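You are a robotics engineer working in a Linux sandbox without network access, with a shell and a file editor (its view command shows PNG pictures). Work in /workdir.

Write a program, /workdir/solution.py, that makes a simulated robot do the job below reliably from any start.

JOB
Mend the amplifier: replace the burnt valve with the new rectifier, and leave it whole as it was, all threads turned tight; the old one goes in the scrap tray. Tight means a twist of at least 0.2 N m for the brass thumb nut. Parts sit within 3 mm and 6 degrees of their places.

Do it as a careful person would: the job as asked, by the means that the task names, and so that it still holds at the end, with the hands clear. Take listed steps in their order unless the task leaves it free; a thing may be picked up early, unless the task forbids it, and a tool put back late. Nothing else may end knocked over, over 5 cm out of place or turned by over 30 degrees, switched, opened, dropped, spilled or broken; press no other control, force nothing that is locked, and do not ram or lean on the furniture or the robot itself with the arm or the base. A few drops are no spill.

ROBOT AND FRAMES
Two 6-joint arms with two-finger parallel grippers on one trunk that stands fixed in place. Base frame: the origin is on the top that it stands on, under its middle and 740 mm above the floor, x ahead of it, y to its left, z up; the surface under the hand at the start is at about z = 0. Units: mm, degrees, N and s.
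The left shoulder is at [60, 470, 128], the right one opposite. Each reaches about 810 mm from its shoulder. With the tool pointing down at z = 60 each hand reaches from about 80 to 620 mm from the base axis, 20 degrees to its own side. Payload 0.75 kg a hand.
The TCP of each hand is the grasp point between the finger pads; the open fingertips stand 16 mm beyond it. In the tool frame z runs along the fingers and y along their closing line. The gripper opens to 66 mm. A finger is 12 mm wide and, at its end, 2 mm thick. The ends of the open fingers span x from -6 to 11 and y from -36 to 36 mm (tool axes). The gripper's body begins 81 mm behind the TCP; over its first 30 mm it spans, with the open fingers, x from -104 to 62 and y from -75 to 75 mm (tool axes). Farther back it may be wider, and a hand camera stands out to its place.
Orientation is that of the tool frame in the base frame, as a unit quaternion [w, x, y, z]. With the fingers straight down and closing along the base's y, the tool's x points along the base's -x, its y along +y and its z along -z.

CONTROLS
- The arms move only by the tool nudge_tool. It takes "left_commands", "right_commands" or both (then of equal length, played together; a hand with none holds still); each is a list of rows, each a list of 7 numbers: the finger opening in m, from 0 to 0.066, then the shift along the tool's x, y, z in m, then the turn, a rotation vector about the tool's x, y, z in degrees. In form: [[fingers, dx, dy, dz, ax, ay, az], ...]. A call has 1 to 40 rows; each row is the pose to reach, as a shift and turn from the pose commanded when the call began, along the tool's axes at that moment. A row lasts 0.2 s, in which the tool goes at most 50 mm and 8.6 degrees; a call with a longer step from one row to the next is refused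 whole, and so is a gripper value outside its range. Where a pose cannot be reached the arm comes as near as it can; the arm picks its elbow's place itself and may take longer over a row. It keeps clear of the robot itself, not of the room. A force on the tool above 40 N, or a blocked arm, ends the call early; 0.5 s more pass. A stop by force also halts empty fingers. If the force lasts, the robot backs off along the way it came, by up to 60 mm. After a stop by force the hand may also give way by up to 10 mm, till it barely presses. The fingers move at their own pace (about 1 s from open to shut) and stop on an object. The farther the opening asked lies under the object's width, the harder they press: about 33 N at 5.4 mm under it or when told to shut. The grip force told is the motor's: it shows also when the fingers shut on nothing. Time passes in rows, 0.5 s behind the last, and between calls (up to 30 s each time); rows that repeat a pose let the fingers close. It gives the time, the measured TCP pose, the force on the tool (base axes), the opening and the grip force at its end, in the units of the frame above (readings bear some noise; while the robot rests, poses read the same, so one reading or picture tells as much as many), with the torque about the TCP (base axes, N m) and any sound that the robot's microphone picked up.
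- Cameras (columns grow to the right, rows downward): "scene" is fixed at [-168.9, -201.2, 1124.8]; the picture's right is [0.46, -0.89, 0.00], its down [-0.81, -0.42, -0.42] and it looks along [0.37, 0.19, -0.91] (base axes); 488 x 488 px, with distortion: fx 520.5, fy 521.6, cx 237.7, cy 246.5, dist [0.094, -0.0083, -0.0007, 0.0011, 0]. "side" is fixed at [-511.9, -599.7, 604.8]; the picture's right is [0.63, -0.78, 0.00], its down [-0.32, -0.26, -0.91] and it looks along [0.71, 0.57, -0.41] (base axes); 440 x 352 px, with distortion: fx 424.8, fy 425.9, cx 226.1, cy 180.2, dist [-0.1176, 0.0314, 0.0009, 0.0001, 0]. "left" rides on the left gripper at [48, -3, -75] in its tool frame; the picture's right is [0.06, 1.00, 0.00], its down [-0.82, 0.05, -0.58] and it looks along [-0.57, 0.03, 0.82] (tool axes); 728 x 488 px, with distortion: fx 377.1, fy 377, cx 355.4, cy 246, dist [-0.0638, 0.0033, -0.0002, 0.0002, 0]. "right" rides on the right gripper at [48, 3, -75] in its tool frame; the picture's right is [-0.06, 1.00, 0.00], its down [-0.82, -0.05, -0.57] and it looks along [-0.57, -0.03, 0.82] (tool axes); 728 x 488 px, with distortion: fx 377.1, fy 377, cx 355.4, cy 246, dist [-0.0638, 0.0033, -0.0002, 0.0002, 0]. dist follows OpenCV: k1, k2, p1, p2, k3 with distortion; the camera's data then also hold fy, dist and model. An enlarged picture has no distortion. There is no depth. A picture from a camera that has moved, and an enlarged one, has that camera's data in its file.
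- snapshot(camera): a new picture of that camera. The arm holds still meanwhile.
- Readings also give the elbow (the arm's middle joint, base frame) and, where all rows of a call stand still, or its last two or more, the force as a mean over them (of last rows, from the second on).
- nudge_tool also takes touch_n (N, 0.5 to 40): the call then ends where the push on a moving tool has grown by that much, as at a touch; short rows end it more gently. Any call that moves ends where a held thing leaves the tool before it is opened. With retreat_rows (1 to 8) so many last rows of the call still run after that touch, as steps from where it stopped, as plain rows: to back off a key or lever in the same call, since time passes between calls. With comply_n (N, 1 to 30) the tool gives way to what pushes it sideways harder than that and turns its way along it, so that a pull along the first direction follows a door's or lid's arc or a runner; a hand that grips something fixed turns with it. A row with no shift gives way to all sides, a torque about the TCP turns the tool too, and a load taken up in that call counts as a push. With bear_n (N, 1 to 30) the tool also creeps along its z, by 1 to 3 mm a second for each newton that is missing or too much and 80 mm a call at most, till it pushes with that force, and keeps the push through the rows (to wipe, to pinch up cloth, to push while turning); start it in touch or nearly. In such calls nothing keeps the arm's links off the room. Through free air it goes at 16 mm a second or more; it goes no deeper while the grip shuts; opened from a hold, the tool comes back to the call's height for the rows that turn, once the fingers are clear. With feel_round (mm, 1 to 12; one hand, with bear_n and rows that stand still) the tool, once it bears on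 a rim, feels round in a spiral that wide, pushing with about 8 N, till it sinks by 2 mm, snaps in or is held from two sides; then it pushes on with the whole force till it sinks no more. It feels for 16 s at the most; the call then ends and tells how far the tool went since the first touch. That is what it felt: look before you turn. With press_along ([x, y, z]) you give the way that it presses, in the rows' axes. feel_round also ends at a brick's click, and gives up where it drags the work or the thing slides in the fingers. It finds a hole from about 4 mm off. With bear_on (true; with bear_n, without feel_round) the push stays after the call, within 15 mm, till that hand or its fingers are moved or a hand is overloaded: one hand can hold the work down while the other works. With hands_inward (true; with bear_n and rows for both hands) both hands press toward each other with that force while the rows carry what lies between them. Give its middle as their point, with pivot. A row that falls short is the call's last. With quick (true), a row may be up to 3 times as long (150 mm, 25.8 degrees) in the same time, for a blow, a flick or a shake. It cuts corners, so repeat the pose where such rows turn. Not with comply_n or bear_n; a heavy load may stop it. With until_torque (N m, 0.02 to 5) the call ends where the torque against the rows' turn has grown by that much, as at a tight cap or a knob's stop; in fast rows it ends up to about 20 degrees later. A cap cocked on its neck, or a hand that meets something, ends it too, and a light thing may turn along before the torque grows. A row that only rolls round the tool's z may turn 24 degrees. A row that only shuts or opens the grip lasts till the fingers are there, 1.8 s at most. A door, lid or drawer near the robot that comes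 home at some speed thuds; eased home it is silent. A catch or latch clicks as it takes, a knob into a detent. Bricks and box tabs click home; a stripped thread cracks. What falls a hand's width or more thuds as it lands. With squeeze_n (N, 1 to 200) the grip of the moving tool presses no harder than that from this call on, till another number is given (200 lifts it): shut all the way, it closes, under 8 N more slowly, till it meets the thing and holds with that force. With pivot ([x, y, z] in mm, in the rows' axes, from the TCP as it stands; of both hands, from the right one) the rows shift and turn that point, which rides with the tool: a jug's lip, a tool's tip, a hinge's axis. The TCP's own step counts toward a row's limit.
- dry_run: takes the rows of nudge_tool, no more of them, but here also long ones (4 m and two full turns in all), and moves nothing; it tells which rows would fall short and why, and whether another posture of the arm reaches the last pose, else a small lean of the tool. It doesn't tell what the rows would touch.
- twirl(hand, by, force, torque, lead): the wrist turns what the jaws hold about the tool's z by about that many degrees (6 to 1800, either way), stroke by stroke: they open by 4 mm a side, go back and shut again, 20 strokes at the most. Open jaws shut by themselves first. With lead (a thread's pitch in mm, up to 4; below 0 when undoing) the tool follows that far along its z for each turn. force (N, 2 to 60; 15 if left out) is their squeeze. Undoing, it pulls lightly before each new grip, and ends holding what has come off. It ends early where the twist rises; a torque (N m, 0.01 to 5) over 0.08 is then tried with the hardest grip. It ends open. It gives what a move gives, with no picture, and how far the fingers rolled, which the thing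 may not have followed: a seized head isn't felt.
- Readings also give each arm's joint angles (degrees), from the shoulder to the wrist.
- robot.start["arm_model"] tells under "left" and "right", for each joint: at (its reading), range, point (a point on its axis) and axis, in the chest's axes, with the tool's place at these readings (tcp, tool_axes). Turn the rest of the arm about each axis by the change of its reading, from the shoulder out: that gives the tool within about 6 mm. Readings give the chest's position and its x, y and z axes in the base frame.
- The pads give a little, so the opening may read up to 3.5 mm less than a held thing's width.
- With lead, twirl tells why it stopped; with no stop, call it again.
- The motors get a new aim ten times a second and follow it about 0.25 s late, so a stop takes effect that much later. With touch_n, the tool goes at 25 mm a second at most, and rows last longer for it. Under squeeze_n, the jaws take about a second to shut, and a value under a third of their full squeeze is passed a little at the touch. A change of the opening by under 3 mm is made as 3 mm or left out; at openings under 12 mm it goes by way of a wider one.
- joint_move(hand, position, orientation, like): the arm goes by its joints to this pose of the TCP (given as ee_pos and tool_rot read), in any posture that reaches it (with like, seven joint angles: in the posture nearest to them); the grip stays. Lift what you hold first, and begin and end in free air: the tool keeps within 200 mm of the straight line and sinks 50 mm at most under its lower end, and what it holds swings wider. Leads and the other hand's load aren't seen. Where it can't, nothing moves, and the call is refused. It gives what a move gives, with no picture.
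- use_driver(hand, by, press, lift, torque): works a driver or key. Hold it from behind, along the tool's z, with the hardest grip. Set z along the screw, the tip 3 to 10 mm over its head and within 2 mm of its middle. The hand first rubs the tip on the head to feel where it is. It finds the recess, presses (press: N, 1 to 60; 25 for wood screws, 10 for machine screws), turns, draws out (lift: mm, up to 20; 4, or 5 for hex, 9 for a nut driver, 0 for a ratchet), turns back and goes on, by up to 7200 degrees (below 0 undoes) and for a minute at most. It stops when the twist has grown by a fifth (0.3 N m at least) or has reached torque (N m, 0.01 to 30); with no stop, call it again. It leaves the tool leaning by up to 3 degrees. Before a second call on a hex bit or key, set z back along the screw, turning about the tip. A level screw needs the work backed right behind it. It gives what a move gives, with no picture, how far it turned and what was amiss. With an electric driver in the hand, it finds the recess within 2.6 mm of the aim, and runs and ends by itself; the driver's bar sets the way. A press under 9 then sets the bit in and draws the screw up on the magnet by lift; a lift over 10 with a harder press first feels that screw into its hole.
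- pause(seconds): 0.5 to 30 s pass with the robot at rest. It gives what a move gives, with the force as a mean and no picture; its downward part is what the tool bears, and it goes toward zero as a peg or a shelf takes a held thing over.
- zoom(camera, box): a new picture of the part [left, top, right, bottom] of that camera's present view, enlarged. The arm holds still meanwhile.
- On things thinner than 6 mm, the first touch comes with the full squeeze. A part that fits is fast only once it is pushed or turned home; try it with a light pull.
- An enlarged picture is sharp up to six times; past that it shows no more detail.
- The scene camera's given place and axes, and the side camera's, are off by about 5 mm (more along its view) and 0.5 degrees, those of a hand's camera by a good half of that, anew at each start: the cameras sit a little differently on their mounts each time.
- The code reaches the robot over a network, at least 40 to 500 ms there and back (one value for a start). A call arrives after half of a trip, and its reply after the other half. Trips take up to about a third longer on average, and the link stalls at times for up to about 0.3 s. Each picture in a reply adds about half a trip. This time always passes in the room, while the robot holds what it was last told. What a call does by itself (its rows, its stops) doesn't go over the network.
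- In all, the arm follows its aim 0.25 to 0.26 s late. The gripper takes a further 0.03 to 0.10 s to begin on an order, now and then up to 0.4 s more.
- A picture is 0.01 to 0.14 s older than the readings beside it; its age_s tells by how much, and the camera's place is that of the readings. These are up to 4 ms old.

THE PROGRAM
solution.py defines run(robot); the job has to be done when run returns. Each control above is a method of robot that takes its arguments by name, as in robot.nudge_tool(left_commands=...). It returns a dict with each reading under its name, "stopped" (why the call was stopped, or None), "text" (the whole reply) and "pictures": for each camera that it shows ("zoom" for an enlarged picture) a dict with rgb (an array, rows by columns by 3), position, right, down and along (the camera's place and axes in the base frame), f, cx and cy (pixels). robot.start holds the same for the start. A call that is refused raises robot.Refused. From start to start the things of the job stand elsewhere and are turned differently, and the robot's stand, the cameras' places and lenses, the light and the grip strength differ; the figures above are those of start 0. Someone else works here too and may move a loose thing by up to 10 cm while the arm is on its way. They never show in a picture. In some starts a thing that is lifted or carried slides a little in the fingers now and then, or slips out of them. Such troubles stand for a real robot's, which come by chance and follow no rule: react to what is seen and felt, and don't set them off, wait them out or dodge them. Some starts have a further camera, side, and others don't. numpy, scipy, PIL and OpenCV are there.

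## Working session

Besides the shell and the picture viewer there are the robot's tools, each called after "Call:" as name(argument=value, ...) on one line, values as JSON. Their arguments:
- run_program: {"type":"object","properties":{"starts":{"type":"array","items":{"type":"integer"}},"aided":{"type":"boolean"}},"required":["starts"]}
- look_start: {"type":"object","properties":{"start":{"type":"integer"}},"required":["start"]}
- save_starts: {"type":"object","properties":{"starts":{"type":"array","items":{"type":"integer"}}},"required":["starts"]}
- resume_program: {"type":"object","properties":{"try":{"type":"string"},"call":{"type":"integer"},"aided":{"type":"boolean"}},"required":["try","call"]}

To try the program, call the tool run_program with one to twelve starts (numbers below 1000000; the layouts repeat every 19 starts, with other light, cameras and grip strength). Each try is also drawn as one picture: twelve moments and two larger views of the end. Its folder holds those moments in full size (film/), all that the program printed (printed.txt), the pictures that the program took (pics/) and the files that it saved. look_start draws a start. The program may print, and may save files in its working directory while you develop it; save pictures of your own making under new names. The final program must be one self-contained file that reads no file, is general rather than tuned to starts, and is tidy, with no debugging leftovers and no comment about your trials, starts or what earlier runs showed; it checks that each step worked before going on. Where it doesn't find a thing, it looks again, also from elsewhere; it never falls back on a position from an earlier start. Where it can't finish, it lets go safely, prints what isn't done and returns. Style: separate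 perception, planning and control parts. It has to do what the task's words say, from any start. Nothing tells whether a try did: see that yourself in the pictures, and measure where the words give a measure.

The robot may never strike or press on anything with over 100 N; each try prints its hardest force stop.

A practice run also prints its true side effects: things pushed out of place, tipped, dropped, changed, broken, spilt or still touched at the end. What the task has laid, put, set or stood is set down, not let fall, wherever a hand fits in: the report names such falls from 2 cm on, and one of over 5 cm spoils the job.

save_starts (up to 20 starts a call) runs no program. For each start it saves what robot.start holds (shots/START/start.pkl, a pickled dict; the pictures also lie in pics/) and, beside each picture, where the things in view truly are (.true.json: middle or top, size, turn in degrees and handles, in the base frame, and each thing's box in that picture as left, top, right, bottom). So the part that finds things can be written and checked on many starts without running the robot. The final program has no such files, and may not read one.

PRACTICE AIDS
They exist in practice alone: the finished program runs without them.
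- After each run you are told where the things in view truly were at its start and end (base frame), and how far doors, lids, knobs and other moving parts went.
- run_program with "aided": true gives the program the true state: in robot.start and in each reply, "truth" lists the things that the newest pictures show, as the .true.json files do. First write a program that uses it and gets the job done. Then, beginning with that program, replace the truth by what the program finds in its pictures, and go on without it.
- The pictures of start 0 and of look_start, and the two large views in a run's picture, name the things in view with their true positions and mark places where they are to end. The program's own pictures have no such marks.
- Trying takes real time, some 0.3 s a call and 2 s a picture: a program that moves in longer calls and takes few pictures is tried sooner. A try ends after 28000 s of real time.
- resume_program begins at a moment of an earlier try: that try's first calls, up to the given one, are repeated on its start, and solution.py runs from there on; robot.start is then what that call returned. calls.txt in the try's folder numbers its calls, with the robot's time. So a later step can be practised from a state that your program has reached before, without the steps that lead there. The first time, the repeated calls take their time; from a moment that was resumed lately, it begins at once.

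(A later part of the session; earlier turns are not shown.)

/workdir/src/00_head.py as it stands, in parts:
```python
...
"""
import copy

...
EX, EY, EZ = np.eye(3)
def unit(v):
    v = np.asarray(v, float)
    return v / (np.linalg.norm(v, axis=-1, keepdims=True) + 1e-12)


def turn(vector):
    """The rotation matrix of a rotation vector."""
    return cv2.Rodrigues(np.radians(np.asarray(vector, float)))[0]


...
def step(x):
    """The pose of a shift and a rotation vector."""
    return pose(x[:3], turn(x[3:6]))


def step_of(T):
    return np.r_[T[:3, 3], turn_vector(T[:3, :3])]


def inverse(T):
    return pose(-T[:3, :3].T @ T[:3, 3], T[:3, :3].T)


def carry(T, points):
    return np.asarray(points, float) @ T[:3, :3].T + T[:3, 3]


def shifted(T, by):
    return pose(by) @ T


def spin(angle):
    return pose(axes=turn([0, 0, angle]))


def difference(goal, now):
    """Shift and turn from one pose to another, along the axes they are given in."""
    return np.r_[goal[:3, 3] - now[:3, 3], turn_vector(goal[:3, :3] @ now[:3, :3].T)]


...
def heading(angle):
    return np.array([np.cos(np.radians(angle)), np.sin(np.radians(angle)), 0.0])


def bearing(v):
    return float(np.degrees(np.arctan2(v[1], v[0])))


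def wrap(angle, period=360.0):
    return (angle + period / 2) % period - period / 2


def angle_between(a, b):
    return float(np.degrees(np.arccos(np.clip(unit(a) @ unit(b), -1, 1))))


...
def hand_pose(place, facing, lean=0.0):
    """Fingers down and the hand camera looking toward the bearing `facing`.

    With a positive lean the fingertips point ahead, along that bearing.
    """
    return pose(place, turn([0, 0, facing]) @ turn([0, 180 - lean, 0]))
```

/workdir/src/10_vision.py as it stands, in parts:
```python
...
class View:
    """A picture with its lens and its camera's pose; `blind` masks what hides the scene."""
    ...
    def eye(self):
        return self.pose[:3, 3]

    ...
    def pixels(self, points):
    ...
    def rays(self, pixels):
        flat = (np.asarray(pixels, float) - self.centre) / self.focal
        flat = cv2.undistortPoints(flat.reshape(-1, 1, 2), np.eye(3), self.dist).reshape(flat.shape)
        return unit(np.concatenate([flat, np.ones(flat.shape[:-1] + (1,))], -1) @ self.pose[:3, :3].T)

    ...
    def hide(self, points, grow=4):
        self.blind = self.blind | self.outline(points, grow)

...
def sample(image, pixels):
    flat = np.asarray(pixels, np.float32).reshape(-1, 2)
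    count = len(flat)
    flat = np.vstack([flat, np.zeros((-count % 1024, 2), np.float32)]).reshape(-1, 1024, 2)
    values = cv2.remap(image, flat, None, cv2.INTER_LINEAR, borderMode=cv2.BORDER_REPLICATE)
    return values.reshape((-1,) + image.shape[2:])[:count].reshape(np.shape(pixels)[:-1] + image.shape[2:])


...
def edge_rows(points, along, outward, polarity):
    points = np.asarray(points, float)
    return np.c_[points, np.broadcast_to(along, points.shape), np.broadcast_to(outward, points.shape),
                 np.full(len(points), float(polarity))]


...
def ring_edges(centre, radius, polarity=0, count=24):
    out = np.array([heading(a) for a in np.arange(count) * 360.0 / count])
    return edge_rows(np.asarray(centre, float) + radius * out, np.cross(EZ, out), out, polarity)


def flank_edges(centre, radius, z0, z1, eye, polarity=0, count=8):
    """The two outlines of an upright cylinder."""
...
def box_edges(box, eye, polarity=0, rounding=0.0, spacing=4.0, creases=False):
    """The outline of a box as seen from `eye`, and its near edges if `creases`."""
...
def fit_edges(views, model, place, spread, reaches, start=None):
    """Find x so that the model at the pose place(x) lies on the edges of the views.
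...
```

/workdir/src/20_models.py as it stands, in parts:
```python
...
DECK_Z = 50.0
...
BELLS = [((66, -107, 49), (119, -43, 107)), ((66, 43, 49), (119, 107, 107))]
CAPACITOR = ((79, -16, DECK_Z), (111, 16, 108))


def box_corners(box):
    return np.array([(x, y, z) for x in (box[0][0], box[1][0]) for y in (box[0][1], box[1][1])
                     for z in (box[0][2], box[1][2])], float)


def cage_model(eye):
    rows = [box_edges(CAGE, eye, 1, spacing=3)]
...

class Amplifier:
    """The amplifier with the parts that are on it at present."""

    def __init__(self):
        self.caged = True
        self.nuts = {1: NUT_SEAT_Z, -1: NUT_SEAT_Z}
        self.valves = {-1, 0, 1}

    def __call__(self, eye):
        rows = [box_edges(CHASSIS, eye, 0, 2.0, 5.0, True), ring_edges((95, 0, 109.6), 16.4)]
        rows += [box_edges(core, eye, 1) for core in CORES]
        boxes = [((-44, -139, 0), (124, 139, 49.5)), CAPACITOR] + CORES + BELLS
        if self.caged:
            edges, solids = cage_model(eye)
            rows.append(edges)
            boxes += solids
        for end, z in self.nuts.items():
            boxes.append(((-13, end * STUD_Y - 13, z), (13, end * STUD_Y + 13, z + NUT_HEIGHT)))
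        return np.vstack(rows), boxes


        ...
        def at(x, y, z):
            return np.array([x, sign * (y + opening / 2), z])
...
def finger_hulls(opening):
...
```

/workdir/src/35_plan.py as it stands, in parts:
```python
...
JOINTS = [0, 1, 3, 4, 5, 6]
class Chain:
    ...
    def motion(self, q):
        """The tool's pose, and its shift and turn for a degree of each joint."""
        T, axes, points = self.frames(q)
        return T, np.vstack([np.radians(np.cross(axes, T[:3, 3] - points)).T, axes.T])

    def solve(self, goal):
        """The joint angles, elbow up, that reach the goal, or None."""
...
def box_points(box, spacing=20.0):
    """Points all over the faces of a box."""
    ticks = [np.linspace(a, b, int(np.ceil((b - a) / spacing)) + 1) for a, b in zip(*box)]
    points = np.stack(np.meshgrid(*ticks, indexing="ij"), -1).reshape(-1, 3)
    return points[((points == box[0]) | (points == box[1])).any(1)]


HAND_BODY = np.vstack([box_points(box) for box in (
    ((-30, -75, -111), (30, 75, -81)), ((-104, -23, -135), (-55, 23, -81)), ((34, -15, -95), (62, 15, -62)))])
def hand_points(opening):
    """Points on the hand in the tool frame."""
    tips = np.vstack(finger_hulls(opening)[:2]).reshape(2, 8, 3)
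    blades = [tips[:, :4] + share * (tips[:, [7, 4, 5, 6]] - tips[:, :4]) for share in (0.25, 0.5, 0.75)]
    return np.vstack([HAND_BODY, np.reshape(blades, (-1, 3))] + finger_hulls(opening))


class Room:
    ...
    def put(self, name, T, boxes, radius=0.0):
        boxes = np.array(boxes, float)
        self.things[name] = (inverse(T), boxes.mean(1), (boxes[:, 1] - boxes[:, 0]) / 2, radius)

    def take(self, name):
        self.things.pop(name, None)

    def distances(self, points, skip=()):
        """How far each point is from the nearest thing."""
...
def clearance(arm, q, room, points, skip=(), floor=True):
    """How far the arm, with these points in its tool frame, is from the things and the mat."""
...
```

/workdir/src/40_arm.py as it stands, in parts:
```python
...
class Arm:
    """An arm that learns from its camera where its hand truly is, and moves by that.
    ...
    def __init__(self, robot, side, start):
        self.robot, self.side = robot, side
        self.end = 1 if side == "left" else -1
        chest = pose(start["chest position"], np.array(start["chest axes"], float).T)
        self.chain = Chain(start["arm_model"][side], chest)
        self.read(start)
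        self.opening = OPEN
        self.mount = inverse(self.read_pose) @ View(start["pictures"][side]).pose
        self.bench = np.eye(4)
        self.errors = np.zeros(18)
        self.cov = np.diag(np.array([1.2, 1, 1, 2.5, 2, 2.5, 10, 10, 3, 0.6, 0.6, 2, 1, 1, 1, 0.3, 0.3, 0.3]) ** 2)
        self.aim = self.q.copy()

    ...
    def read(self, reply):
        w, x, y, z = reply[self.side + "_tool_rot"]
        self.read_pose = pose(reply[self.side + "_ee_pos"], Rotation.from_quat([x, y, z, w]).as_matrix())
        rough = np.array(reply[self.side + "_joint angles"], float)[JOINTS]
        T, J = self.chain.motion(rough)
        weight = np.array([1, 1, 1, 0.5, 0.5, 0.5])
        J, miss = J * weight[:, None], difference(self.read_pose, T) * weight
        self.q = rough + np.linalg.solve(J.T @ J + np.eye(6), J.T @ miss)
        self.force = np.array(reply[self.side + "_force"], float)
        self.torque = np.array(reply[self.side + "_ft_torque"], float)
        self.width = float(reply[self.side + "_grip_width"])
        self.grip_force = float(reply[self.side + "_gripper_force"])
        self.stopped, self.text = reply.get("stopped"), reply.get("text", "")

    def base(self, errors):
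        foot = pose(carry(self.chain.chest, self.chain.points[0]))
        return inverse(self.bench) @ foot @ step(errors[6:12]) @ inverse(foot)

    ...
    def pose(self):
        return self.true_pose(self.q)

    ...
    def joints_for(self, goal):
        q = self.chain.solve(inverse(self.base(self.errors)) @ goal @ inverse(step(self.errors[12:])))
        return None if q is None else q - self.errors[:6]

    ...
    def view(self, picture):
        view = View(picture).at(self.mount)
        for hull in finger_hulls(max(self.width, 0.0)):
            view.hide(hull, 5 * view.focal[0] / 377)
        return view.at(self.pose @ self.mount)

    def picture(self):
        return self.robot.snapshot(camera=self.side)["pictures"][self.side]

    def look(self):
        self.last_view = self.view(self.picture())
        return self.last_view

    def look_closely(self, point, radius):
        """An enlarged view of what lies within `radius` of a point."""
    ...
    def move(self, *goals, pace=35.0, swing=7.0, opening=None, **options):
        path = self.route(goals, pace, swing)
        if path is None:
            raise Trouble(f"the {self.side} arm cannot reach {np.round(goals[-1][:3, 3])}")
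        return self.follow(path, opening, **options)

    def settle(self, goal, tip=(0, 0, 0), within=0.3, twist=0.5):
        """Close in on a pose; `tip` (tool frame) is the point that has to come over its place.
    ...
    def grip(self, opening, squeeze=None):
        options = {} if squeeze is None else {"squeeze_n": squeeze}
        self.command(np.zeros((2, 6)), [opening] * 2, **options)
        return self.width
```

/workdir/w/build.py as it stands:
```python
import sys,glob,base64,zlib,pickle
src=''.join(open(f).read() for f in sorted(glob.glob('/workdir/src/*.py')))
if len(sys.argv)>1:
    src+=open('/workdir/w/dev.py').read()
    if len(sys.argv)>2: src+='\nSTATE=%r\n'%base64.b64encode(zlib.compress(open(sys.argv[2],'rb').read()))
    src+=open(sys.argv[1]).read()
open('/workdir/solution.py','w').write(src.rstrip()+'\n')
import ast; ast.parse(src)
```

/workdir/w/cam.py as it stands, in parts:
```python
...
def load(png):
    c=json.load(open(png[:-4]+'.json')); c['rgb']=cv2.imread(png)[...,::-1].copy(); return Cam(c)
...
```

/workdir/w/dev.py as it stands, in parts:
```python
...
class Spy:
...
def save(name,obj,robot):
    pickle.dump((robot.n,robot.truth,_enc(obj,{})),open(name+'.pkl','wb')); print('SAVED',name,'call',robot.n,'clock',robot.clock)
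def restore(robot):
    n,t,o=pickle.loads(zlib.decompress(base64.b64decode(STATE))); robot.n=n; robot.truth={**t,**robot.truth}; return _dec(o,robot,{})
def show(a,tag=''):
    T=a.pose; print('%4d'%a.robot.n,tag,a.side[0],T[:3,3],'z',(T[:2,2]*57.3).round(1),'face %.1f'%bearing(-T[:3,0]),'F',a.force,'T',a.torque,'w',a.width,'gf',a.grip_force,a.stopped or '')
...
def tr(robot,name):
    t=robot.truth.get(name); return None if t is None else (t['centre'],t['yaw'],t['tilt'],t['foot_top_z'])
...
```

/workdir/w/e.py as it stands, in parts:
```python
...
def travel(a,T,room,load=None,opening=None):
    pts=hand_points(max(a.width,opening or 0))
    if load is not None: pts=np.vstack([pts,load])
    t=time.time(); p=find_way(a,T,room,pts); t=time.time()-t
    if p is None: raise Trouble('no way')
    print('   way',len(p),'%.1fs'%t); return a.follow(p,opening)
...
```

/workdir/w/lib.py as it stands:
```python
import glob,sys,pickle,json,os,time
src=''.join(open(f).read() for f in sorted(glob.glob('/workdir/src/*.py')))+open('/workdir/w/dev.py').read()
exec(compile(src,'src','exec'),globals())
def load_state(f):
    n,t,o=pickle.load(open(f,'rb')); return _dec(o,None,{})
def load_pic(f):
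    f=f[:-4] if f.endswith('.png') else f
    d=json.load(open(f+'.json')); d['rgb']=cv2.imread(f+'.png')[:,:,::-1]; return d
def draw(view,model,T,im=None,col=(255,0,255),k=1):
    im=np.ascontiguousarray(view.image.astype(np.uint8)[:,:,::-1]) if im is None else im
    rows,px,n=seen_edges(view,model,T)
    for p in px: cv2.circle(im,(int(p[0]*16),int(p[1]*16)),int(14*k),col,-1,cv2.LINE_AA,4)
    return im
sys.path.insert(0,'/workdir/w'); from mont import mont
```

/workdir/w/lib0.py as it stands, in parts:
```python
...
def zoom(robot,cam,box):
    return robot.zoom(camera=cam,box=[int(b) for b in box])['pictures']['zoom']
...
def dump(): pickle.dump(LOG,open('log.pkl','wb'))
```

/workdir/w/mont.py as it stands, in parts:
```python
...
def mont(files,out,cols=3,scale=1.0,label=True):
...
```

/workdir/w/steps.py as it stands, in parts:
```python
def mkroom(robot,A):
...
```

```bash
cd /workdir
cat > w/t.py <<'E'
exec(open('/workdir/w/lib.py').read())
A,amp,arms,C,room,rest=load_state('w/s7.pkl'); print(A,amp.__dict__,list(room.things),C,[a.place for a in arms],arms[0].chain.limits)
for s in range(19):
    T={}
    for f in glob.glob(f'shots/{s}/pics/*.true.json'):
        for t in json.load(open(f))['things']: T[t['name']]=t
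    A=np.array(T['valve cage']['centre'][:2]); r=T['rectifier']; l=T.get('leaflet')
    print(s,A,'rect',np.array(r['centre'][:2])-A,'dir',wrap(r['yaw']-90),'leaf',l and (np.array(l['centre'][:2])-A,l['yaw']+90),[(k[:8],np.array(t['centre'][:2])-A,t['size']) for k,t in T.items() if 'carton' in k and abs(t['centre'][1])<650])
E
python3 w/t.py
```

```text
[165. -40.   0.] {'caged': False, 'nuts': {}, 'valves': {0, 1, -1}} ['amp', 'mast foot', 'mast', 'plate1', 'drum1', 'box1', 'plate-1', 'drum-1', 'box-1', 'leaflet', 'tray', 'stand', 'valves', 'cage'] {'scene': {'position': array([-168.9, -201.2, 1124.8]), 'right': array([ 0.46, -0.89,  0.  ]), 'down': array([-0.81, -0.42, -0.42]), 'along': array([ 0.37,  0.19, -0.91]), 'f': 520.5, 'cx': 237.7, 'cy': 246.5, 'fy': 521.6, 'dist': array([ 0.09, -0.01, -0.  ,  0.  ,  0.  ]), 'model': 'radial', 'age_s': 0.07, 'shape': (488, 488, 3)}, 'right': {'position': array([ 241.6, -300.6,  434.9]), 'right': array([ 0.06,  1.  , -0.01]), 'down': array([ 0.82, -0.04,  0.57]), 'along': array([ 0.57, -0.04, -0.82]), 'f': 377.1, 'cx': 355.4, 'cy': 246.0, 'fy': 377.0, 'dist': array([-0.06,  0.  , -0.  ,  0.  ,  0.  ]), 'model': 'radial', 'age_s': 0.026, 'shape': (488, 728, 3)}, 'left': {'position': array([253.4, 468.9, 399.6]), 'right': array([-0.06,  1.  ,  0.  ]), 'down': array([0.83, 0.05, 0.56]), 'along': array([ 0.56,  0.03, -0.83]), 'f': 377.1, 'cx': 355.4, 'cy': 246.0, 'fy': 377.0, 'dist': array([-0.06,  0.  , -0.  ,  0.  ,  0.  ]), 'model': 'radial', 'age_s': 0.035, 'shape': (488, 728, 3)}, 'side': {'position': array([-511.9, -599.7,  604.8]), 'right': array([ 0.63, -0.78,  0.  ]), 'down': array([-0.32, -0.26, -0.91]), 'along': array([ 0.71,  0.57, -0.41]), 'f': 424.8, 'cx': 226.1, 'cy': 180.2, 'fy': 425.9, 'dist': array([-0.12,  0.03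,  0.  ,  0.  ,  0.  ]), 'model': 'radial', 'age_s': 0.118, 'shape': (352, 440, 3)}} [array([ 63.2 , 480.4 , 316.45]), array([  99.61, -301.03,   83.09])] [[-175.  175.]
 [-104.   70.]
 [   2.  178.]
 [-175.  175.]
 [-105.  126.]
 [-175.  175.]]
0 [165. -40.] rect [-77. 251.] dir 134.0 leaf (array([237., 255.]), 0.0) [('valve so', array([ 350., -460.]), [160.0, 110.0, 80.0])]
1 [115.  60.] rect [-141.  111.] dir -5.0 leaf (array([252., 354.]), 3.0) [('valve so', array([ 350., -460.]), [160.0, 110.0, 80.0])]
2 [115.  10.] rect [-15. 208.] dir -67.0 leaf (array([281., 234.]), 4.0) [('valve so', array([ 350., -460.]), [160.0, 110.0, 80.0])]
3 [165.  60.] rect [ 70. 331.] dir -154.0 leaf (array([284., 323.]), -9.0) []
4 [115. -40.] rect [ 88. 339.] dir -74.0 leaf (array([294., 381.]), 2.0) [('valve so', array([ 350., -460.]), [160.0, 110.0, 80.0])]
5 [165.  60.] rect [148. 214.] dir 73.0 leaf (array([312., 244.]), 1.0) []
6 [165.  60.] rect [ 72. 331.] dir 112.0 leaf (array([265., 277.]), -4.0) []
7 [215.  60.] rect [-22. 341.] dir 7.0 leaf (array([289., 291.]), 6.0) []
8 [115.  60.] rect [-70. 188.] dir -35.0 leaf (array([293., 372.]), 1.0) []
9 [115.  60.] rect [159. 247.] dir -114.0 leaf (array([301., 346.]), 0.0) []
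10 [115.  60.] rect [-73. 213.] dir 48.0 leaf (array([246., 379.]), -7.0) [('valve so', array([ 350., -460.]), [160.0, 110.0, 80.0])]
11 [115.  60.] rect [-17. 254.] dir -95.0 leaf (array([290., 378.]), -2.0) [('valve so', array([ 350., -460.]), [160.0, 110.0, 80.0])]
12 [115.  60.] rect [-126.  186.] dir 95.0 leaf (array([264., 307.]), -4.0) []
13 [115.  60.] rect [-28. 249.] dir -137.0 leaf (array([280., 230.]), -1.0) []
14 [115.  10.] rect [100. 180.] dir 4.0 leaf (array([280., 250.]), -3.0) [('valve so', array([ 350., -460.]), [160.0, 110.0, 80.0])]
15 [215.  60.] rect [-52. 287.] dir -139.0 leaf (array([287., 329.]), -6.0) []
16 [115.  60.] rect [131. 309.] dir 101.0 leaf (array([296., 239.]), 4.0) [('valve so', array([ 350., -460.]), [160.0, 110.0, 80.0])]
17 [115.  60.] rect [-125.   82.] dir 137.0 leaf (array([272., 346.]), 4.0) [('valve so', array([ 350., -460.]), [160.0, 110.0, 80.0])]
18 [115.  60.] rect [-16. 178.] dir 2.0 leaf (array([263., 177.]), 2.0) [('valve so', array([ 350., -460.]), [160.0, 110.0, 80.0])]
```

```bash
cd /workdir; python3 - <<'E'
import re
p='src/20_models.py'; s=open(p).read()
s=s.replace('''CAPACITOR = ((79, -16, DECK_Z), (111, 16, 108))
''','''CAPACITOR = ((79, -16, DECK_Z), (111, 16, 108))
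SOCKET_Y, SOCKET_Z = 46.0, 64.0
SOCKETS = [((-16, y - 16, DECK_Z), (16, y + 16, SOCKET_Z)) for y in (-SOCKET_Y, 0, SOCKET_Y)]

# A valve's frame has its origin between the pin tips, z toward the dome and its stripe at -x.
PIN_LENGTH, BASE_TOP, SHOULDER, VALVE_LENGTH = 12.0, 36.3, 80.0, 94.0
BASE_RADIUS, GLASS_RADIUS = 14.9, 14.1
SEATED = pose((0, 0, SOCKET_Z - PIN_LENGTH))
''')
s=s.replace('''class Amplifier:''','''def base_model(eye):
    """A valve's base: its flanks, and its two rims as far as they show."""
    rows = [flank_edges((0, 0), BASE_RADIUS, PIN_LENGTH + 1, BASE_TOP - 1, eye, 0, 12)]
    for z in (PIN_LENGTH, BASE_TOP):
        rim = ring_edges((0, 0, z), BASE_RADIUS, 0, 60)
        rows.append(rim[(rim[:, 6:9] * unit(eye - rim[:, :3])).sum(1) > 0.05])
    return np.vstack(rows), []


def valve_model(eye):
    """A valve's base, the flanks of its glass and the outline of its dome."""
    middle = SHOULDER * EZ
    sight = unit(eye - middle)
    near = GLASS_RADIUS / np.linalg.norm(eye - middle)
    side = unit(np.cross(sight, EZ))
    around = np.array([turn(sight * angle) @ side for angle in range(0, 360, 10)])
    out = around * np.sqrt(max(1 - near ** 2, 0)) + near * sight
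    dome = edge_rows(middle + GLASS_RADIUS * out, np.cross(sight, around), out, 0)
    glass = flank_edges((0, 0), GLASS_RADIUS, BASE_TOP + 4, SHOULDER, eye, 0, 14)
    return np.vstack([base_model(eye)[0], glass, dome[out[:, 2] > 0]]), []


class Amplifier:''')
s=s.replace('''            boxes += solids
''','''            boxes += solids
        else:
            rows += [box_edges(socket, eye, 0, 0.0, 2.0, True) for socket in SOCKETS]
            boxes += SOCKETS + [((-14, k * SOCKET_Y - 14, SOCKET_Z), (14, k * SOCKET_Y + 14, 143)) for k in self.valves]
''')
open(p,'w').write(s)
E
cat > w/t.py <<'E'
exec(open('/workdir/w/lib.py').read())
A,amp,arms,C,room,rest=load_state('w/s7.pkl'); amp.valves={-1,1}
log=pickle.load(open('runs/015_start0/log.pkl','rb')); fs=sorted(glob.glob('runs/015_start0/pics/*right.png'))[-4:]; fz=sorted(glob.glob('runs/015_start0/pics/*zoom.png'))[-4:]
ims=[]
for f,z,l in zip(fs,fz,log):
    v=View(load_pic(f)).at(arms[1].mount)
    for h in finger_hulls(66): v.hide(h,5)
    v=v.at(l[1]); zz=View(load_pic(z)).at(l[2])
    for vs in([v],[v,zz]):
        ft=fit_edges(vs,amp,step,[2,2,2,1,1,1],(9,5,3,2) if len(vs)==1 else (12,9,5,3,2)); print(ft.x,ft.support,ft.count,np.sqrt(np.diag(ft.cov)),carry(step(ft.x),[0,0,64]))
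    ims.append(draw(v,amp,step(ft.x)))
log=pickle.load(open('runs/013_start0/log.pkl','rb'))[2:]; fs=sorted(glob.glob('runs/013_start0/pics/*zoom.png'))[-5:]
vs=[View(load_pic(f)).at(l[3]) for f,l in zip(fs,log)]
ax=-heading(-46); ax[2]=-0.05; ax=unit(ax); x=unit(np.cross(ax,EZ)); T=pose(np.array([-77,251,14.])-47*ax,np.c_[x,np.cross(ax,x),ax])
for v in vs:
    f=fit_edges([v],valve_model,lambda x:T@step(x),[3,3,3,3,3,.01],(30,20,12,8,5)); V=T@step(f.x); print(f.support,carry(V,[0,0,47]),V[:3,2]*57.3)
    if len(ims)<6: ims.append(draw(v,valve_model,V))
mont(ims,'w/a.png',3,0.85)
E
python3 w/t.py
```

```text
[-0.03 -0.06 -0.06 -0.07 -0.19 -0.02] 0.8545454545454545 423 [0.08 0.06 0.1  0.06 0.08 0.03] [-0.25  0.01 63.94]
[-0.08  0.05  0.19 -0.1  -0.06 -0.06] 0.8892128279883382 610 [0.07 0.05 0.07 0.05 0.05 0.03] [-0.15  0.17 64.19]
[ 0.09 -0.05  0.07 -0.1  -0.17 -0.1 ] 0.8501440922190202 295 [0.15 0.14 0.24 0.1  0.15 0.05] [-0.1   0.06 64.07]
[ 0.35  0.36  1.65 -0.09 -0.24 -0.21] 0.6626262626262627 328 [0.13 0.13 0.15 0.11 0.13 0.04] [ 0.08  0.45 65.65]
[0.17 0.07 0.42 0.13 0.32 0.05] 0.9239904988123515 389 [0.15 0.06 0.08 0.06 0.09 0.06] [ 0.53 -0.07 64.42]
[ 0.13  0.13  0.83  0.07  0.29 -0.  ] 0.8952536824877251 547 [0.1  0.06 0.05 0.04 0.06 0.04] [ 0.45  0.05 64.82]
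[ 0.2  -0.02  0.07 -0.08 -0.18 -0.03] 0.7481662591687042 306 [0.12 0.08 0.13 0.07 0.12 0.04] [-0.    0.07 64.07]
[ 0.42 -0.03  0.24 -0.11 -0.1  -0.08] 0.8174342105263158 497 [0.1  0.07 0.08 0.07 0.09 0.03] [ 0.3   0.09 64.24]
0.9385964912280702 [-78.08 251.85  17.32] [-42.56  38.35  -1.25]
0.952 [-76.54 250.87  15.41] [-42.22  38.72  -0.98]
0.936 [-76.56 252.05  15.67] [-41.76  39.22  -1.1 ]
0.9009009009009009 [-77.93 252.73  15.08] [-42.64  38.24  -1.73]
0.8861788617886179 [-75.58 250.31  15.02] [-41.58  39.38  -1.81]
```

View /workdir/w/a.png

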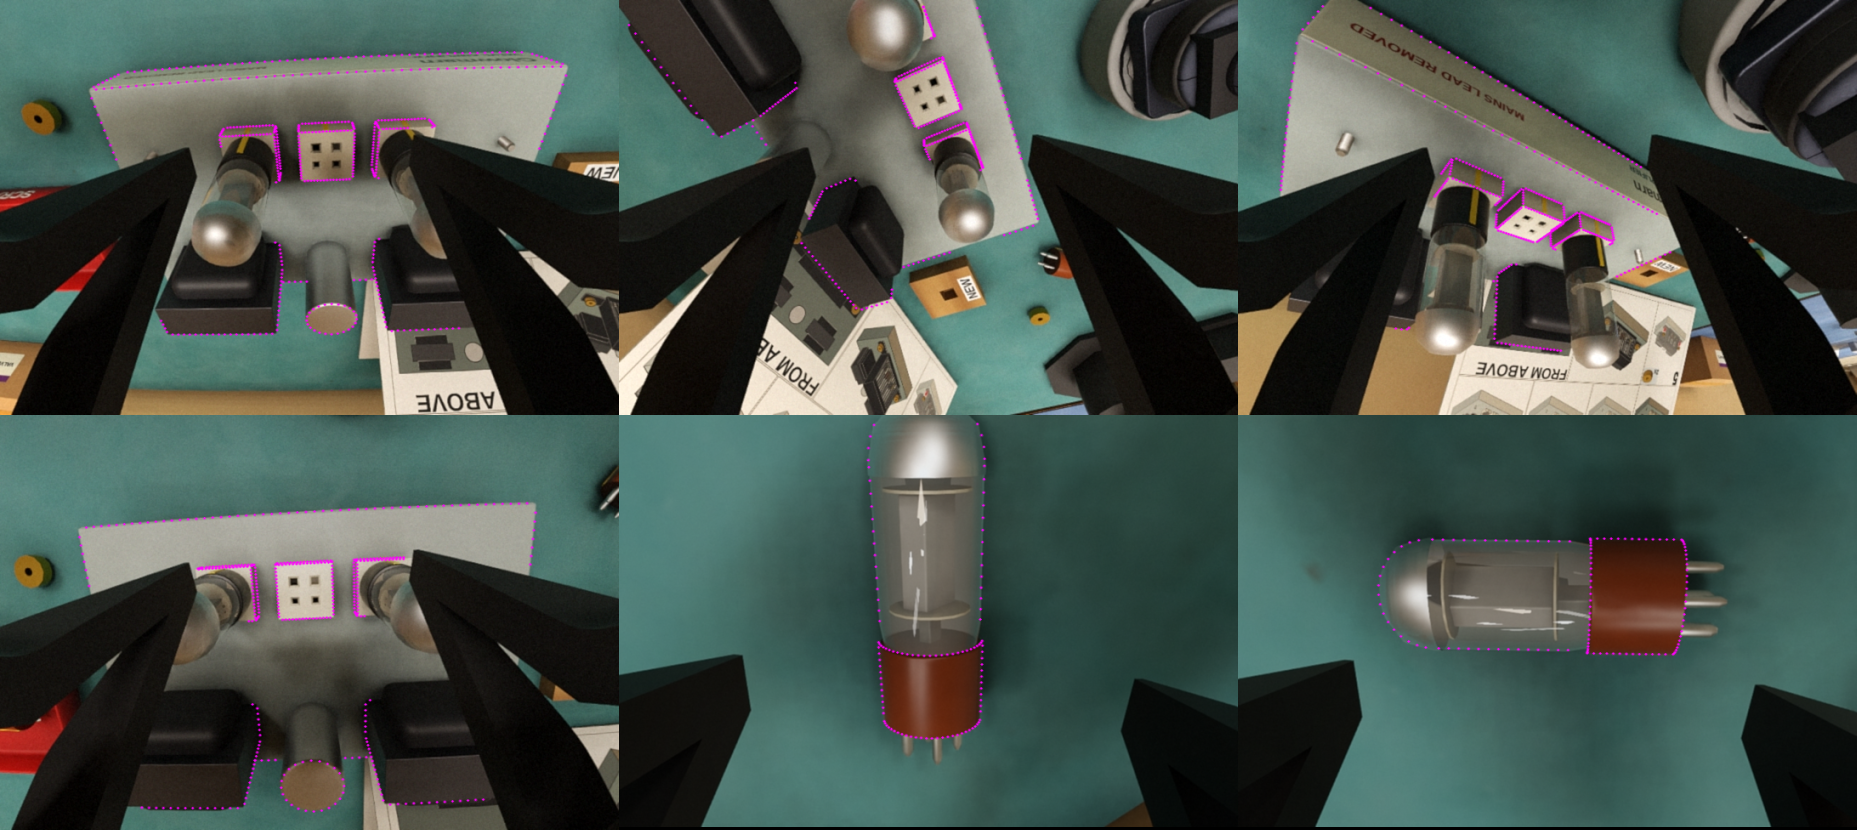

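```bash
cd /workdir; cat runs/015_start0/pics/324_right.json runs/015_start0/pics/325_zoom.json; echo; cat > w/t.py <<'E'
exec(open('/workdir/w/lib.py').read())
fs=sorted(glob.glob('runs/015_start0/pics/*right.png'))[-4:]; fz=sorted(glob.glob('runs/015_start0/pics/*zoom.png'))[-4:]
for f,z in zip(fs,fz):
    v=View(load_pic(f)); zz=View(load_pic(z)); print(step_of(inverse(v.pose)@zz.pose),zz.focal,zz.centre)
    g=np.stack(np.meshgrid(np.arange(zz.width),np.arange(zz.height)),-1).astype(float)
    w=sample(v.image,v.pixels(zz.eye+100*zz.rays(g))).mean(2); b=cv2.GaussianBlur(zz.image.mean(2),(0,0),3)
    M=np.eye(2,3,dtype=np.float32); cc,M=cv2.findTransformECC(b,w,M,cv2.MOTION_AFFINE); c=np.array([364,244]); print(cc,M.round(4).tolist(),M[:,:2]@c+M[:,2]-c)
E
python3 w/t.py
```

```text
{"position": [148.0, -93.0, 273.7], "right": [-0.9456, 0.3252, -0.0064], "down": [0.2609, 0.7701, 0.5822], "along": [0.1943, 0.5488, -0.813], "f": 377.1, "cx": 355.4, "cy": 246.0, "fy": 377.0, "dist": [-0.0638, 0.0033, -0.0002, 0.0002, 0], "model": "radial", "age_s": 0.038}{"position": [148.2, -93.2, 272.8], "right": [-0.9458, 0.3247, -0.006], "down": [0.2609, 0.7705, 0.5817], "along": [0.1935, 0.5486, -0.8134], "f": 1671.0, "cx": 325.0, "cy": 849.6, "age_s": 0.053}
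[-0.   -0.12  0.16  0.    0.01 -0.02] [1642.1 1642.1] [239.7 520. ]
0.9906685629734905 [[1.003499984741211, -0.0017000000225380063, -2.321000099182129], [0.0, 0.9980000257492065, -0.5708000063896179]] [-1.46 -1.04]
[-0.25 -0.63  0.66  0.03  0.04 -0.01] [1671. 1671.] [325.  849.6]
0.9926765186121029 [[1.0053999423980713, -0.0032999999821186066, 2.450500011444092], [0.006500000134110451, 1.0059000253677368, -2.6635000705718994]] [3.64 1.16]
[-0.07 -0.12  0.17 -0.02  0.   -0.04] [1783.2 1783.2] [423.2 166.3]
0.9921164320844451 [[1.003600001335144, 0.0012000000569969416, -2.3227999210357666], [0.0013000000035390258, 1.0099999904632568, -3.6533000469207764]] [-0.74 -0.75]
[-0.1  -0.12  0.07  0.01  0.02 -0.02] [1579.6 1579.6] [353.  409.4]
0.991439745512557 [[1.0025999546051025, 0.0013000000035390258, -0.6836000084877014], [9.999999747378752e-05, 1.0026999711990356, -0.9621000289916992]] [ 0.57 -0.27]
```

```bash
cd /workdir; python3 - <<'E'
p='src/40_arm.py'; s=open(p).read()
s=s.replace('''        self.mount = inverse(self.read_pose) @ View(start["pictures"][side]).pose
''','''        self.rated_mount = inverse(self.read_pose) @ View(start["pictures"][side]).pose
        self.mount = self.rated_mount
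''')
s=s.replace('''        self.read_pose = pose(reply[self.side + "_ee_pos"], Rotation.from_quat([x, y, z, w]).as_matrix())
        rough = np.array(reply[self.side + "_joint angles"], float)[JOINTS]
        T, J = self.chain.motion(rough)
        weight = np.array([1, 1, 1, 0.5, 0.5, 0.5])
        J, miss = J * weight[:, None], difference(self.read_pose, T) * weight
        self.q = rough + np.linalg.solve(J.T @ J + np.eye(6), J.T @ miss)
''','''        self.q = np.array(reply[self.side + "_joint angles"], float)[JOINTS]
        self.locate(pose(reply[self.side + "_ee_pos"], Rotation.from_quat([x, y, z, w]).as_matrix()))
''')
s=s.replace('''    def base(self, errors):''','''    def locate(self, read_pose):
        """Refine the joint angles by a reading of the tool's pose."""
        self.read_pose = read_pose
        T, J = self.chain.motion(self.q)
        weight = np.array([1, 1, 1, 0.5, 0.5, 0.5])
        J, miss = J * weight[:, None], difference(read_pose, T) * weight
        self.q = self.q + np.linalg.solve(J.T @ J + np.eye(6), J.T @ miss)

    def base(self, errors):''')
s=s.replace('''        view = View(picture).at(self.mount)
        for hull''','''        view = View(picture)
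        self.locate(view.pose @ inverse(self.rated_mount))
        view = view.at(self.mount)
        for hull''')
open(p,'w').write(s)
E
cat > src/36_grips.py <<'E'


# ======================================================================================
# Planning: grips and places
# ======================================================================================

VALVE_POINTS = box_points(((-11, -11, 0), (11, 11, VALVE_LENGTH)), 24)
VALVE_GRIP = 72.0  # how far above the pin tips an upright valve is held


def backed(T, by):
    """The hand pose drawn back along the fingers."""
    return T @ pose((0, 0, -by))


def ease(arm, poses, room, points, skip=(), floor=True, enough=15.0):
    """How well the arm can take all these poses: above zero where it can."""
    postures = [arm.joints_for(T) for T in poses]
    joint_room = min(map(arm.chain.room, postures))
    if joint_room < 2:
        return -1.0
    gap = min(clearance(arm, q, room, points, skip, floor) for q in postures)
    return -1.0 if gap < 0.5 else float(np.sqrt(min(joint_room / 12, 1) * min(gap / enough, 1)))


def best_of(options, rate):
    """The option whose rating, less its cost, is highest; options are (cost, option) pairs."""
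    best, merit = None, -np.inf
    for cost, option in sorted(options, key=lambda pair: pair[0]):
        if 1 - cost <= merit:
            break
        rating = rate(option)
        if rating > 0 and rating - cost > merit:
            best, merit = option, rating - cost
    return best


def lying_grips(valve, leans):
    """Hand poses and openings that take a lying valve by its glass, the fingers leaning toward the pins."""
    axis = valve[:3, 2]
    up = unit(EZ - axis * axis[2])
    for (rank, lean), side, along, roll, opening in itertools.product(
            enumerate(leans), (1, -1), (66, 74, 56, 46), (0, 7, -7), (42, 35)):
        top = turn(axis * roll) @ up
        z = -turn(np.cross(top, axis) * lean) @ top
        y = side * np.cross(top, axis)
        T = pose(carry(valve, along * EZ), np.c_[np.cross(y, z), y, z])
        tips = carry(T, [(x, k * opening / 2, 16) for x in (-6, 11) for k in (-1, 1)])
        T = backed(T, (1.5 - tips[:, 2].min()) / -z[2])
        cost = 0.06 * rank + 0.01 * abs(along - 68) + 0.03 * abs(roll) + 0.03 * (42 - opening)
        yield cost, (T, opening)
E
sed -i 's/^import copy/import copy\nimport itertools/' src/00_head.py
cat >> w/lib.py <<'E'
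exec(open('/workdir/w/steps.py').read())
class Fake: pass
def layout(s):
    T={}
    for f in glob.glob(f'/workdir/shots/{s}/pics/*.true.json'):
        for t in json.load(open(f))['things']: T[t['name']]=t
    st=pickle.load(open(f'/workdir/shots/{s}/start.pkl','rb')); A=np.r_[T['valve cage']['centre'][:2],0]
    arms=[Arm(None,k,st) for k in('left','right')]
    for a in arms: a.bench=pose(A)
    r=Fake(); r.truth=T; return st,T,A,arms,mkroom(r,A)
E
cat >> w/steps.py <<'E'
def lying(c,d,z=14.5):
    ax=unit(heading(d)-0.03*EZ); x=unit(np.cross(ax,EZ)); return pose(np.r_[c[:2],z]-47*ax,np.c_[x,np.cross(ax,x),ax])
E
cat > w/t.py <<'E'
exec(open('/workdir/w/lib.py').read())
for s in range(19):
    st,T,A,arms,room=layout(s); a=arms[0]; r=T['rectifier']; V=lying(np.array(r['centre'])-A,r['yaw']-90)
    room.take('cage'); room.put('valves',np.eye(4),[((0,y,50),(0,y,146)) for y in(-46,46)],15)
    P={o:hand_points(o) for o in(42,35)}
    rate=lambda g: ease(a,[g[0],backed(g[0],35),shifted(g[0],40*EZ)],room,P[g[1]],floor=False,enough=10)
    t=time.time(); g=best_of(lying_grips(V,(35,25,45,15)),rate); t=time.time()-t
    if g is None: print(s,None,t); g=best_of(lying_grips(V,(0,10,-10,20,-20,-35)),rate)
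    if g is None: print(s,None); continue
    G=inverse(g[0])@V; k=inverse(V)@g[0]
    print(s,'%.1fs'%t,'rate %.2f'%rate(g),g[1],'lean %.0f'%angle_between(g[0][:3,2],-EZ),'cam low' if g[0][2,0]<0 else 'cam high','tcp in valve',k[:3,3],a.joints_for(g[0]).round())
E
python3 w/t.py
```

```text
0 0.1s rate 1.00 42 lean 37 cam high tcp in valve [-0.   -4.07 68.85] [114.  -8. 157. -68.  37. -54.]
1 0.4s rate 1.00 42 lean 17 cam high tcp in valve [ 0.   -4.66 67.25] [ 92.   6. 128.  22.  49.  71.]
2 1.5s rate 0.88 42 lean 17 cam high tcp in valve [-0.   -4.05 47.09] [ 78.   7. 127.   4.  62.   9.]
3 0.3s rate 1.00 42 lean 37 cam high tcp in valve [-0.81 -6.56 70.63] [ 71.  -9. 157. -46.  54. -50.]
4 0.1s rate 1.00 42 lean 37 cam high tcp in valve [-0.   -4.07 68.85] [ 59.  18. 118.  -9.  80. -10.]
5 0.1s rate 1.00 42 lean 27 cam high tcp in valve [-0.   -4.63 68.16] [ 17.   7. 130.  37.  49.  64.]
6 0.5s rate 1.00 42 lean 17 cam high tcp in valve [ 0.   -4.36 57.17] [  6. -21. 158.  25.  37.  99.]
7 0.1s rate 1.00 42 lean 37 cam high tcp in valve [ 0.   -4.07 68.85] [ 11.   7. 136.  11.  73.  11.]
8 1.0s rate 1.00 42 lean 17 cam high tcp in valve [ 0.   -4.05 47.09] [ 83.  -1. 138.  15.  55.  38.]
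9 0.2s rate 1.00 42 lean 27 cam low tcp in valve [ 0.   -6.6  59.08] [ 56.   8. 128. -26.  61. 138.]
10 0.7s rate 0.90 42 lean 17 cam high tcp in valve [ 0.   -4.66 67.25] [ 76. -23. 160.  24.  36. 106.]
11 0.2s rate 1.00 42 lean 17 cam high tcp in valve [ 0.   -4.66 67.25] [ 82.  -5. 143.  -4.  59. -10.]
12 0.2s rate 1.00 42 lean 27 cam low tcp in valve [ 0.   -6.91 69.22] [126. -22. 161. -43.  25.  78.]
13 0.1s rate 1.00 42 lean 37 cam high tcp in valve [ 0.   -4.07 68.85] [107.   6. 138. -19.  70. -19.]
14 1.6s rate 0.90 42 lean 18 cam low tcp in valve [-1.05 -8.55 68.31] [  47.   11.  120.   21.   56. -143.]
15 0.1s rate 1.00 42 lean 37 cam high tcp in valve [ 0.   -4.07 68.85] [ 91.  -1. 148. -30.  63. -27.]
16 0.1s rate 1.00 42 lean 37 cam high tcp in valve [ 0.   -4.07 68.85] [-13. -10. 158.  54.  48.  45.]
17 0.1s rate 1.00 42 lean 37 cam high tcp in valve [ 0.   -4.07 68.85] [127.   9. 133. -54.  48. -55.]
18 3.0s rate 0.61 42 lean 28 cam low tcp in valve [-1.15 -9.36 70.4 ] [  54.    0.  139.   32.   55. -148.]
```

```bash
cd /workdir; cat >> src/36_grips.py <<'E'


def mat_spots(room, middle, reach, free, spacing=25.0):
    """Places on the mat within `reach` of a point that are at least `free` from every known thing."""
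    ticks = np.arange(-reach, reach + 1, spacing)
    spots = np.array([(middle[0] + x, middle[1] + y, 0.0) for x in ticks for y in ticks if np.hypot(x, y) <= reach])
    return spots[room.distances(spots + 5 * EZ) >= free]


def upright_places(arm, room, held):
    """Poses of the valve, standing on its pins, for a hand that holds it aslant."""
    fingers = bearing(inverse(held)[:3, 2])
    for spot in mat_spots(room, arm.shoulder, 460, 50):
        out = spot - arm.shoulder
        for swing in (0, 20, -20, 40, -40):
            cost = 0.002 * abs(np.linalg.norm(out[:2]) - 370) + 0.004 * abs(swing) + 0.001 * np.linalg.norm(spot)
            yield cost, pose(spot) @ spin(bearing(out) + swing - fingers)
E
cat > w/t.py <<'E'
exec(open('/workdir/w/lib.py').read())
for s in range(19):
    st,T,A,arms,room=layout(s); a=arms[0]; r=T['rectifier']; V=lying(np.array(r['centre'])-A,r['yaw']-90)
    room.take('cage'); room.put('valves',np.eye(4),[((0,y,50),(0,y,146)) for y in(-46,46)],15)
    P={o:hand_points(o) for o in(42,35,60)}
    def rate(g):
        if carry(inverse(V)@g[0],HAND_BODY)[:,2].min()<12: return -1
        return ease(a,[g[0],backed(g[0],35),shifted(g[0],40*EZ)],room,P[g[1]],floor=False,enough=10)
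    g=best_of(lying_grips(V,(35,25,45,15)),rate)
    if g is None: print(s,None); continue
    G=inverse(g[0])@V; k=inverse(V)@g[0]
    def rate2(U):
        H=U@inverse(G); f=bearing(U[:3,3]-a.shoulder)
        return min(ease(a,[H,shifted(H,30*EZ),backed(H,70)],room,P[60],floor=False,enough=12), ease(a,[hand_pose(U[:3,3]+z*EZ,f+d) for z,d in((72,0),(140,0),(72,120),(72,-120))],room,P[60]))
    t=time.time(); U=best_of(upright_places(a,room,G),rate2); t=time.time()-t
    print(s,'rate %.2f'%rate(g),g[1],'lean %.0f'%angle_between(g[0][:3,2],-EZ),'low' if g[0][2,0]<0 else 'high',k[:3,3],'%.1fs'%t,None if U is None else (U[:2,3],round(rate2(U),2),a.joints_for(U@inverse(G)).round()))
E
python3 w/t.py
```

```text
0 rate 1.00 42 lean 37 high [-0.   -4.07 68.85] 1.6s (array([-115.09,  150.12]), 1.0, array([117.,   3., 140., -85.,  48., 133.]))
1 rate 1.00 42 lean 17 high [ 0.   -4.66 67.25] 2.6s (array([-190.19,   74.82]), 1.0, array([ 143.,   16.,  143., -102.,   69.,  159.]))
2 rate 0.61 42 lean 17 high [-0.   -4.36 57.17] 2.5s (array([-190.29,  125.12]), 1.0, array([ 143.,   18.,  143., -103.,   70.,  162.]))
3 rate 1.00 42 lean 37 high [-0.81 -6.56 70.63] 1.1s (array([-115.1,   50.1]), 1.0, array([117.,   3., 140., -84.,  48., 133.]))
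4 rate 1.00 42 lean 37 high [-0.   -4.07 68.85] 3.9s (array([-190.09,  175.12]), 1.0, array([137.,   3., 140., -85.,  48., 133.]))
5 rate 1.00 42 lean 27 high [-0.   -4.63 68.16] 1.1s (array([-115.,   50.]), 1.0, array([120.,   9., 143., -96.,  58., 148.]))
6 rate 1.00 42 lean 17 high [ 0.   -4.36 57.17] 1.6s (array([-114.89,   50.12]), 1.0, array([ 123.,   18.,  143., -103.,   70.,  162.]))
7 rate 1.00 42 lean 37 high [ 0.   -4.07 68.85] 2.0s (array([-115.09,   50.22]), 1.0, array([108.,   4., 140., -85.,  48., 133.]))
8 rate 0.73 42 lean 17 high [ 0.   -4.36 57.17] 4.0s (array([-190.1,   74.9]), 1.0, array([ 143.,   18.,  143., -103.,   70.,  162.]))
9 rate 1.00 42 lean 37 low [-1.1  -8.98 52.33] 3.4s (array([-189.8,   74.9]), 1.0, array([138.,   6., 141., -88.,  48., -41.]))
10 rate 0.90 42 lean 17 high [ 0.   -4.66 67.25] 2.9s (array([-190.1,   75. ]), 1.0, array([ 143.,   16.,  143., -102.,   69.,  159.]))
11 rate 1.00 42 lean 17 high [ 0.   -4.66 67.25] 2.7s (array([-190.1,   75.2]), 1.0, array([ 143.,   16.,  143., -102.,   69.,  159.]))
12 rate 0.91 42 lean 37 low [ 0.   -7.12 70.99] 2.9s (array([-190. ,   74.9]), 1.0, array([137.,   3., 140., -84.,  49., -47.]))
13 rate 1.00 42 lean 37 high [ 0.   -4.07 68.85] 2.6s (array([-190.19,   75.02]), 1.0, array([137.,   3., 140., -85.,  48., 133.]))
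14 None
15 rate 1.00 42 lean 37 high [ 0.   -4.07 68.85] 1.4s (array([-115.29,   50.02]), 1.0, array([108.,   4., 140., -85.,  48., 133.]))
16 rate 1.00 42 lean 37 high [ 0.   -4.07 68.85] 4.1s (array([-190. ,   75.1]), 1.0, array([137.,   3., 140., -85.,  48., 133.]))
17 rate 1.00 42 lean 37 high [ 0.   -4.07 68.85] 2.7s (array([-190.2,   75.1]), 1.0, array([137.,   3., 140., -85.,  48., 133.]))
18 rate 0.85 35 lean 18 high [-0.82 -6.68 67.8 ] 2.6s (array([-190. ,   75.1]), 1.0, array([ 144.,   16.,  144., -102.,   70.,  159.]))
```

```bash
cd /workdir; cat >> w/steps.py <<'E'
def load7(robot):
    A,amp,arms,C,room,rest=restore(robot)
    for a in arms:
        a.read(robot.start)
        if not hasattr(a,'rated_mount'):
            a.read(robot.pause(seconds=1)); a.rated_mount=inverse(a.read_pose)@View(a.picture()).pose
    return A,amp,arms,C,room,rest
LOG=[]
def log(tag,a,v,*more):
    LOG.append((tag,a.robot.n,v.pose,a.pose,a.width)+more); pickle.dump(LOG,open('log.pkl','wb')); return v
def fit_held(a,v,model,held,spread,reaches=(20,12,8,5,3,2)):
    H=a.pose; f=fit_edges([v],model,lambda x:H@step(x)@held,spread,reaches); print('   held fit',f.x,'%.2f'%f.support,f.count,np.sqrt(np.diag(f.cov))); return step(f.x)@held
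def sight(a,amp):
    e=a.pose; v=a.sight(amp); print('   sight',v is not None,'%.2f'%a.last_fit.support,a.last_fit.count,difference(a.pose,e)); return a.last_view.at(a.pose@a.mount)
E
cat w/steps.py > w/e.py; cat >> w/e.py <<'E'
def run(robot):
    robot=Spy(robot); A,amp,arms,C,room,rest=load7(robot); L,R=arms; amp.valves={-1,1}
    room.put('nuts',np.eye(4),[((-20,y,0),(-20,y,13)) for y in(-215,330)],13)
    travel(R,rest[1] if not isinstance(rest,dict) else rest[R.side],room)
    a=L; r=robot.truth['rectifier']; V=lying(np.array(r['centre'])-A,r['yaw']-90)
    travel(a,hand_pose([-40,230,170],-70,10),room); sight(a,amp)
    P={o:hand_points(o) for o in(42,35,60)}
    def rate(g):
        if carry(inverse(V)@g[0],HAND_BODY)[:,2].min()<12: return -1
        return ease(a,[g[0],backed(g[0],35),shifted(g[0],40*EZ)],room,P[g[1]],floor=False,enough=10)
    g=best_of(lying_grips(V,(35,25,45,15)),rate); K=inverse(V)@g[0]
    travel(a,backed(g[0],50),room,opening=66); v=log('above',a,sight(a,amp))
    f=fit_edges([v],valve_model,lambda x:V@step(x),[6,6,6,6,6,.01],(30,20,12,8,5,3,2)); V=V@step(f.x); print('valve',f.support,carry(V,[0,0,47]),V[:3,2]*57.3)
    T=V@K
    a.move(backed(T,25),opening=g[1],pace=12); a.settle(backed(T,25),within=0.8); a.move(T,pace=5); show(a,'at'); print(difference(T,a.pose))
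    a.grip(0); show(a,'grip'); G=inverse(a.pose)@V; log('grip',a,a.look())
    a.move(shifted(a.pose,45*EZ),pace=12); v=log('lifted',a,a.look()); G=fit_held(a,v,valve_model,G,[4,1,4,2,8,2]); print(tr(robot,'rectifier'))
    def rate2(U):
        H=U@inverse(G); f=bearing(U[:3,3]-a.shoulder)
        return min(ease(a,[H,shifted(H,30*EZ),backed(H,70)],room,P[60],floor=False,enough=12), ease(a,[hand_pose(U[:3,3]+z*EZ,f+d) for z,d in((72,0),(140,0),(72,120),(72,-120))],room,P[60]))
    U=best_of(upright_places(a,room,G),rate2); print(U)
    travel(a,shifted(U@inverse(G),25*EZ),room,carry(G,VALVE_POINTS)); show(a,'over'); v=log('over',a,sight(a,amp)); G=fit_held(a,v,valve_model,G,[4,1,4,2,8,2]); print(tr(robot,'rectifier'),carry(a.pose@G,[0,0,47])+A,(a.pose@G)[:3,2]*57.3)
    H=U@inverse(G); a.move(shifted(H,8*EZ),pace=6); a.move(shifted(H,8*EZ)); 
    save('s8',(A,amp,arms,C,room,rest),robot); pickle.dump((G,U),open('gu.pkl','wb')); print(repr(G.tolist()),repr(U.tolist()))
    for z in(6,4,2,0,-2,-4):
        a.move(shifted(H,z*EZ),pace=2); print(z,(a.pose@G)[:3,3],(a.pose@G)[:3,2]*57.3,a.force)
    log('down',a,a.look()); print(tr(robot,'rectifier'))
    a.grip(0,3); show(a,'light'); a.grip(34); show(a,'34'); log('open',a,a.look()); print(tr(robot,'rectifier'))
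    a.grip(60,200); a.move(backed(a.pose,70),pace=12); log('back',a,a.look()); print(tr(robot,'rectifier'))
    f0=bearing(U[:3,3]-a.shoulder)
    room.put('rect',U,[((0,0,0),(0,0,94))],15)
    for d in(0,120,-120):
        T=hand_pose(U[:3,3]+125*EZ-45*heading(f0+d),f0+d)
        try: travel(a,T,room,opening=66)
        except Trouble as e: print(e); continue
        log('round',a,sight(a,amp)); log('zoom',a,a.look_closely(carry(U,[0,0,35]),45))
    print(tr(robot,'rectifier'))
    save('s9',(A,amp,arms,C,room,rest),robot)
E
python3 -c "
exec(open('/workdir/w/lib.py').read())
print(load_state('w/s7.pkl')[5])"; python3 w/build.py w/e.py w/s7.pkl
```

```text
{'left': array([[ -1.,   0.,   0.,  65.],
       [  0.,   1.,   0., 480.],
       [ -0.,   0.,  -1., 320.],
       [  0.,   0.,   0.,   1.]]), 'right': array([[  -1.,    0.,    0.,   65.],
       [   0.,    1.,    0., -400.],
       [  -0.,    0.,   -1.,  320.],
       [   0.,    0.,    0.,    1.]])}
```

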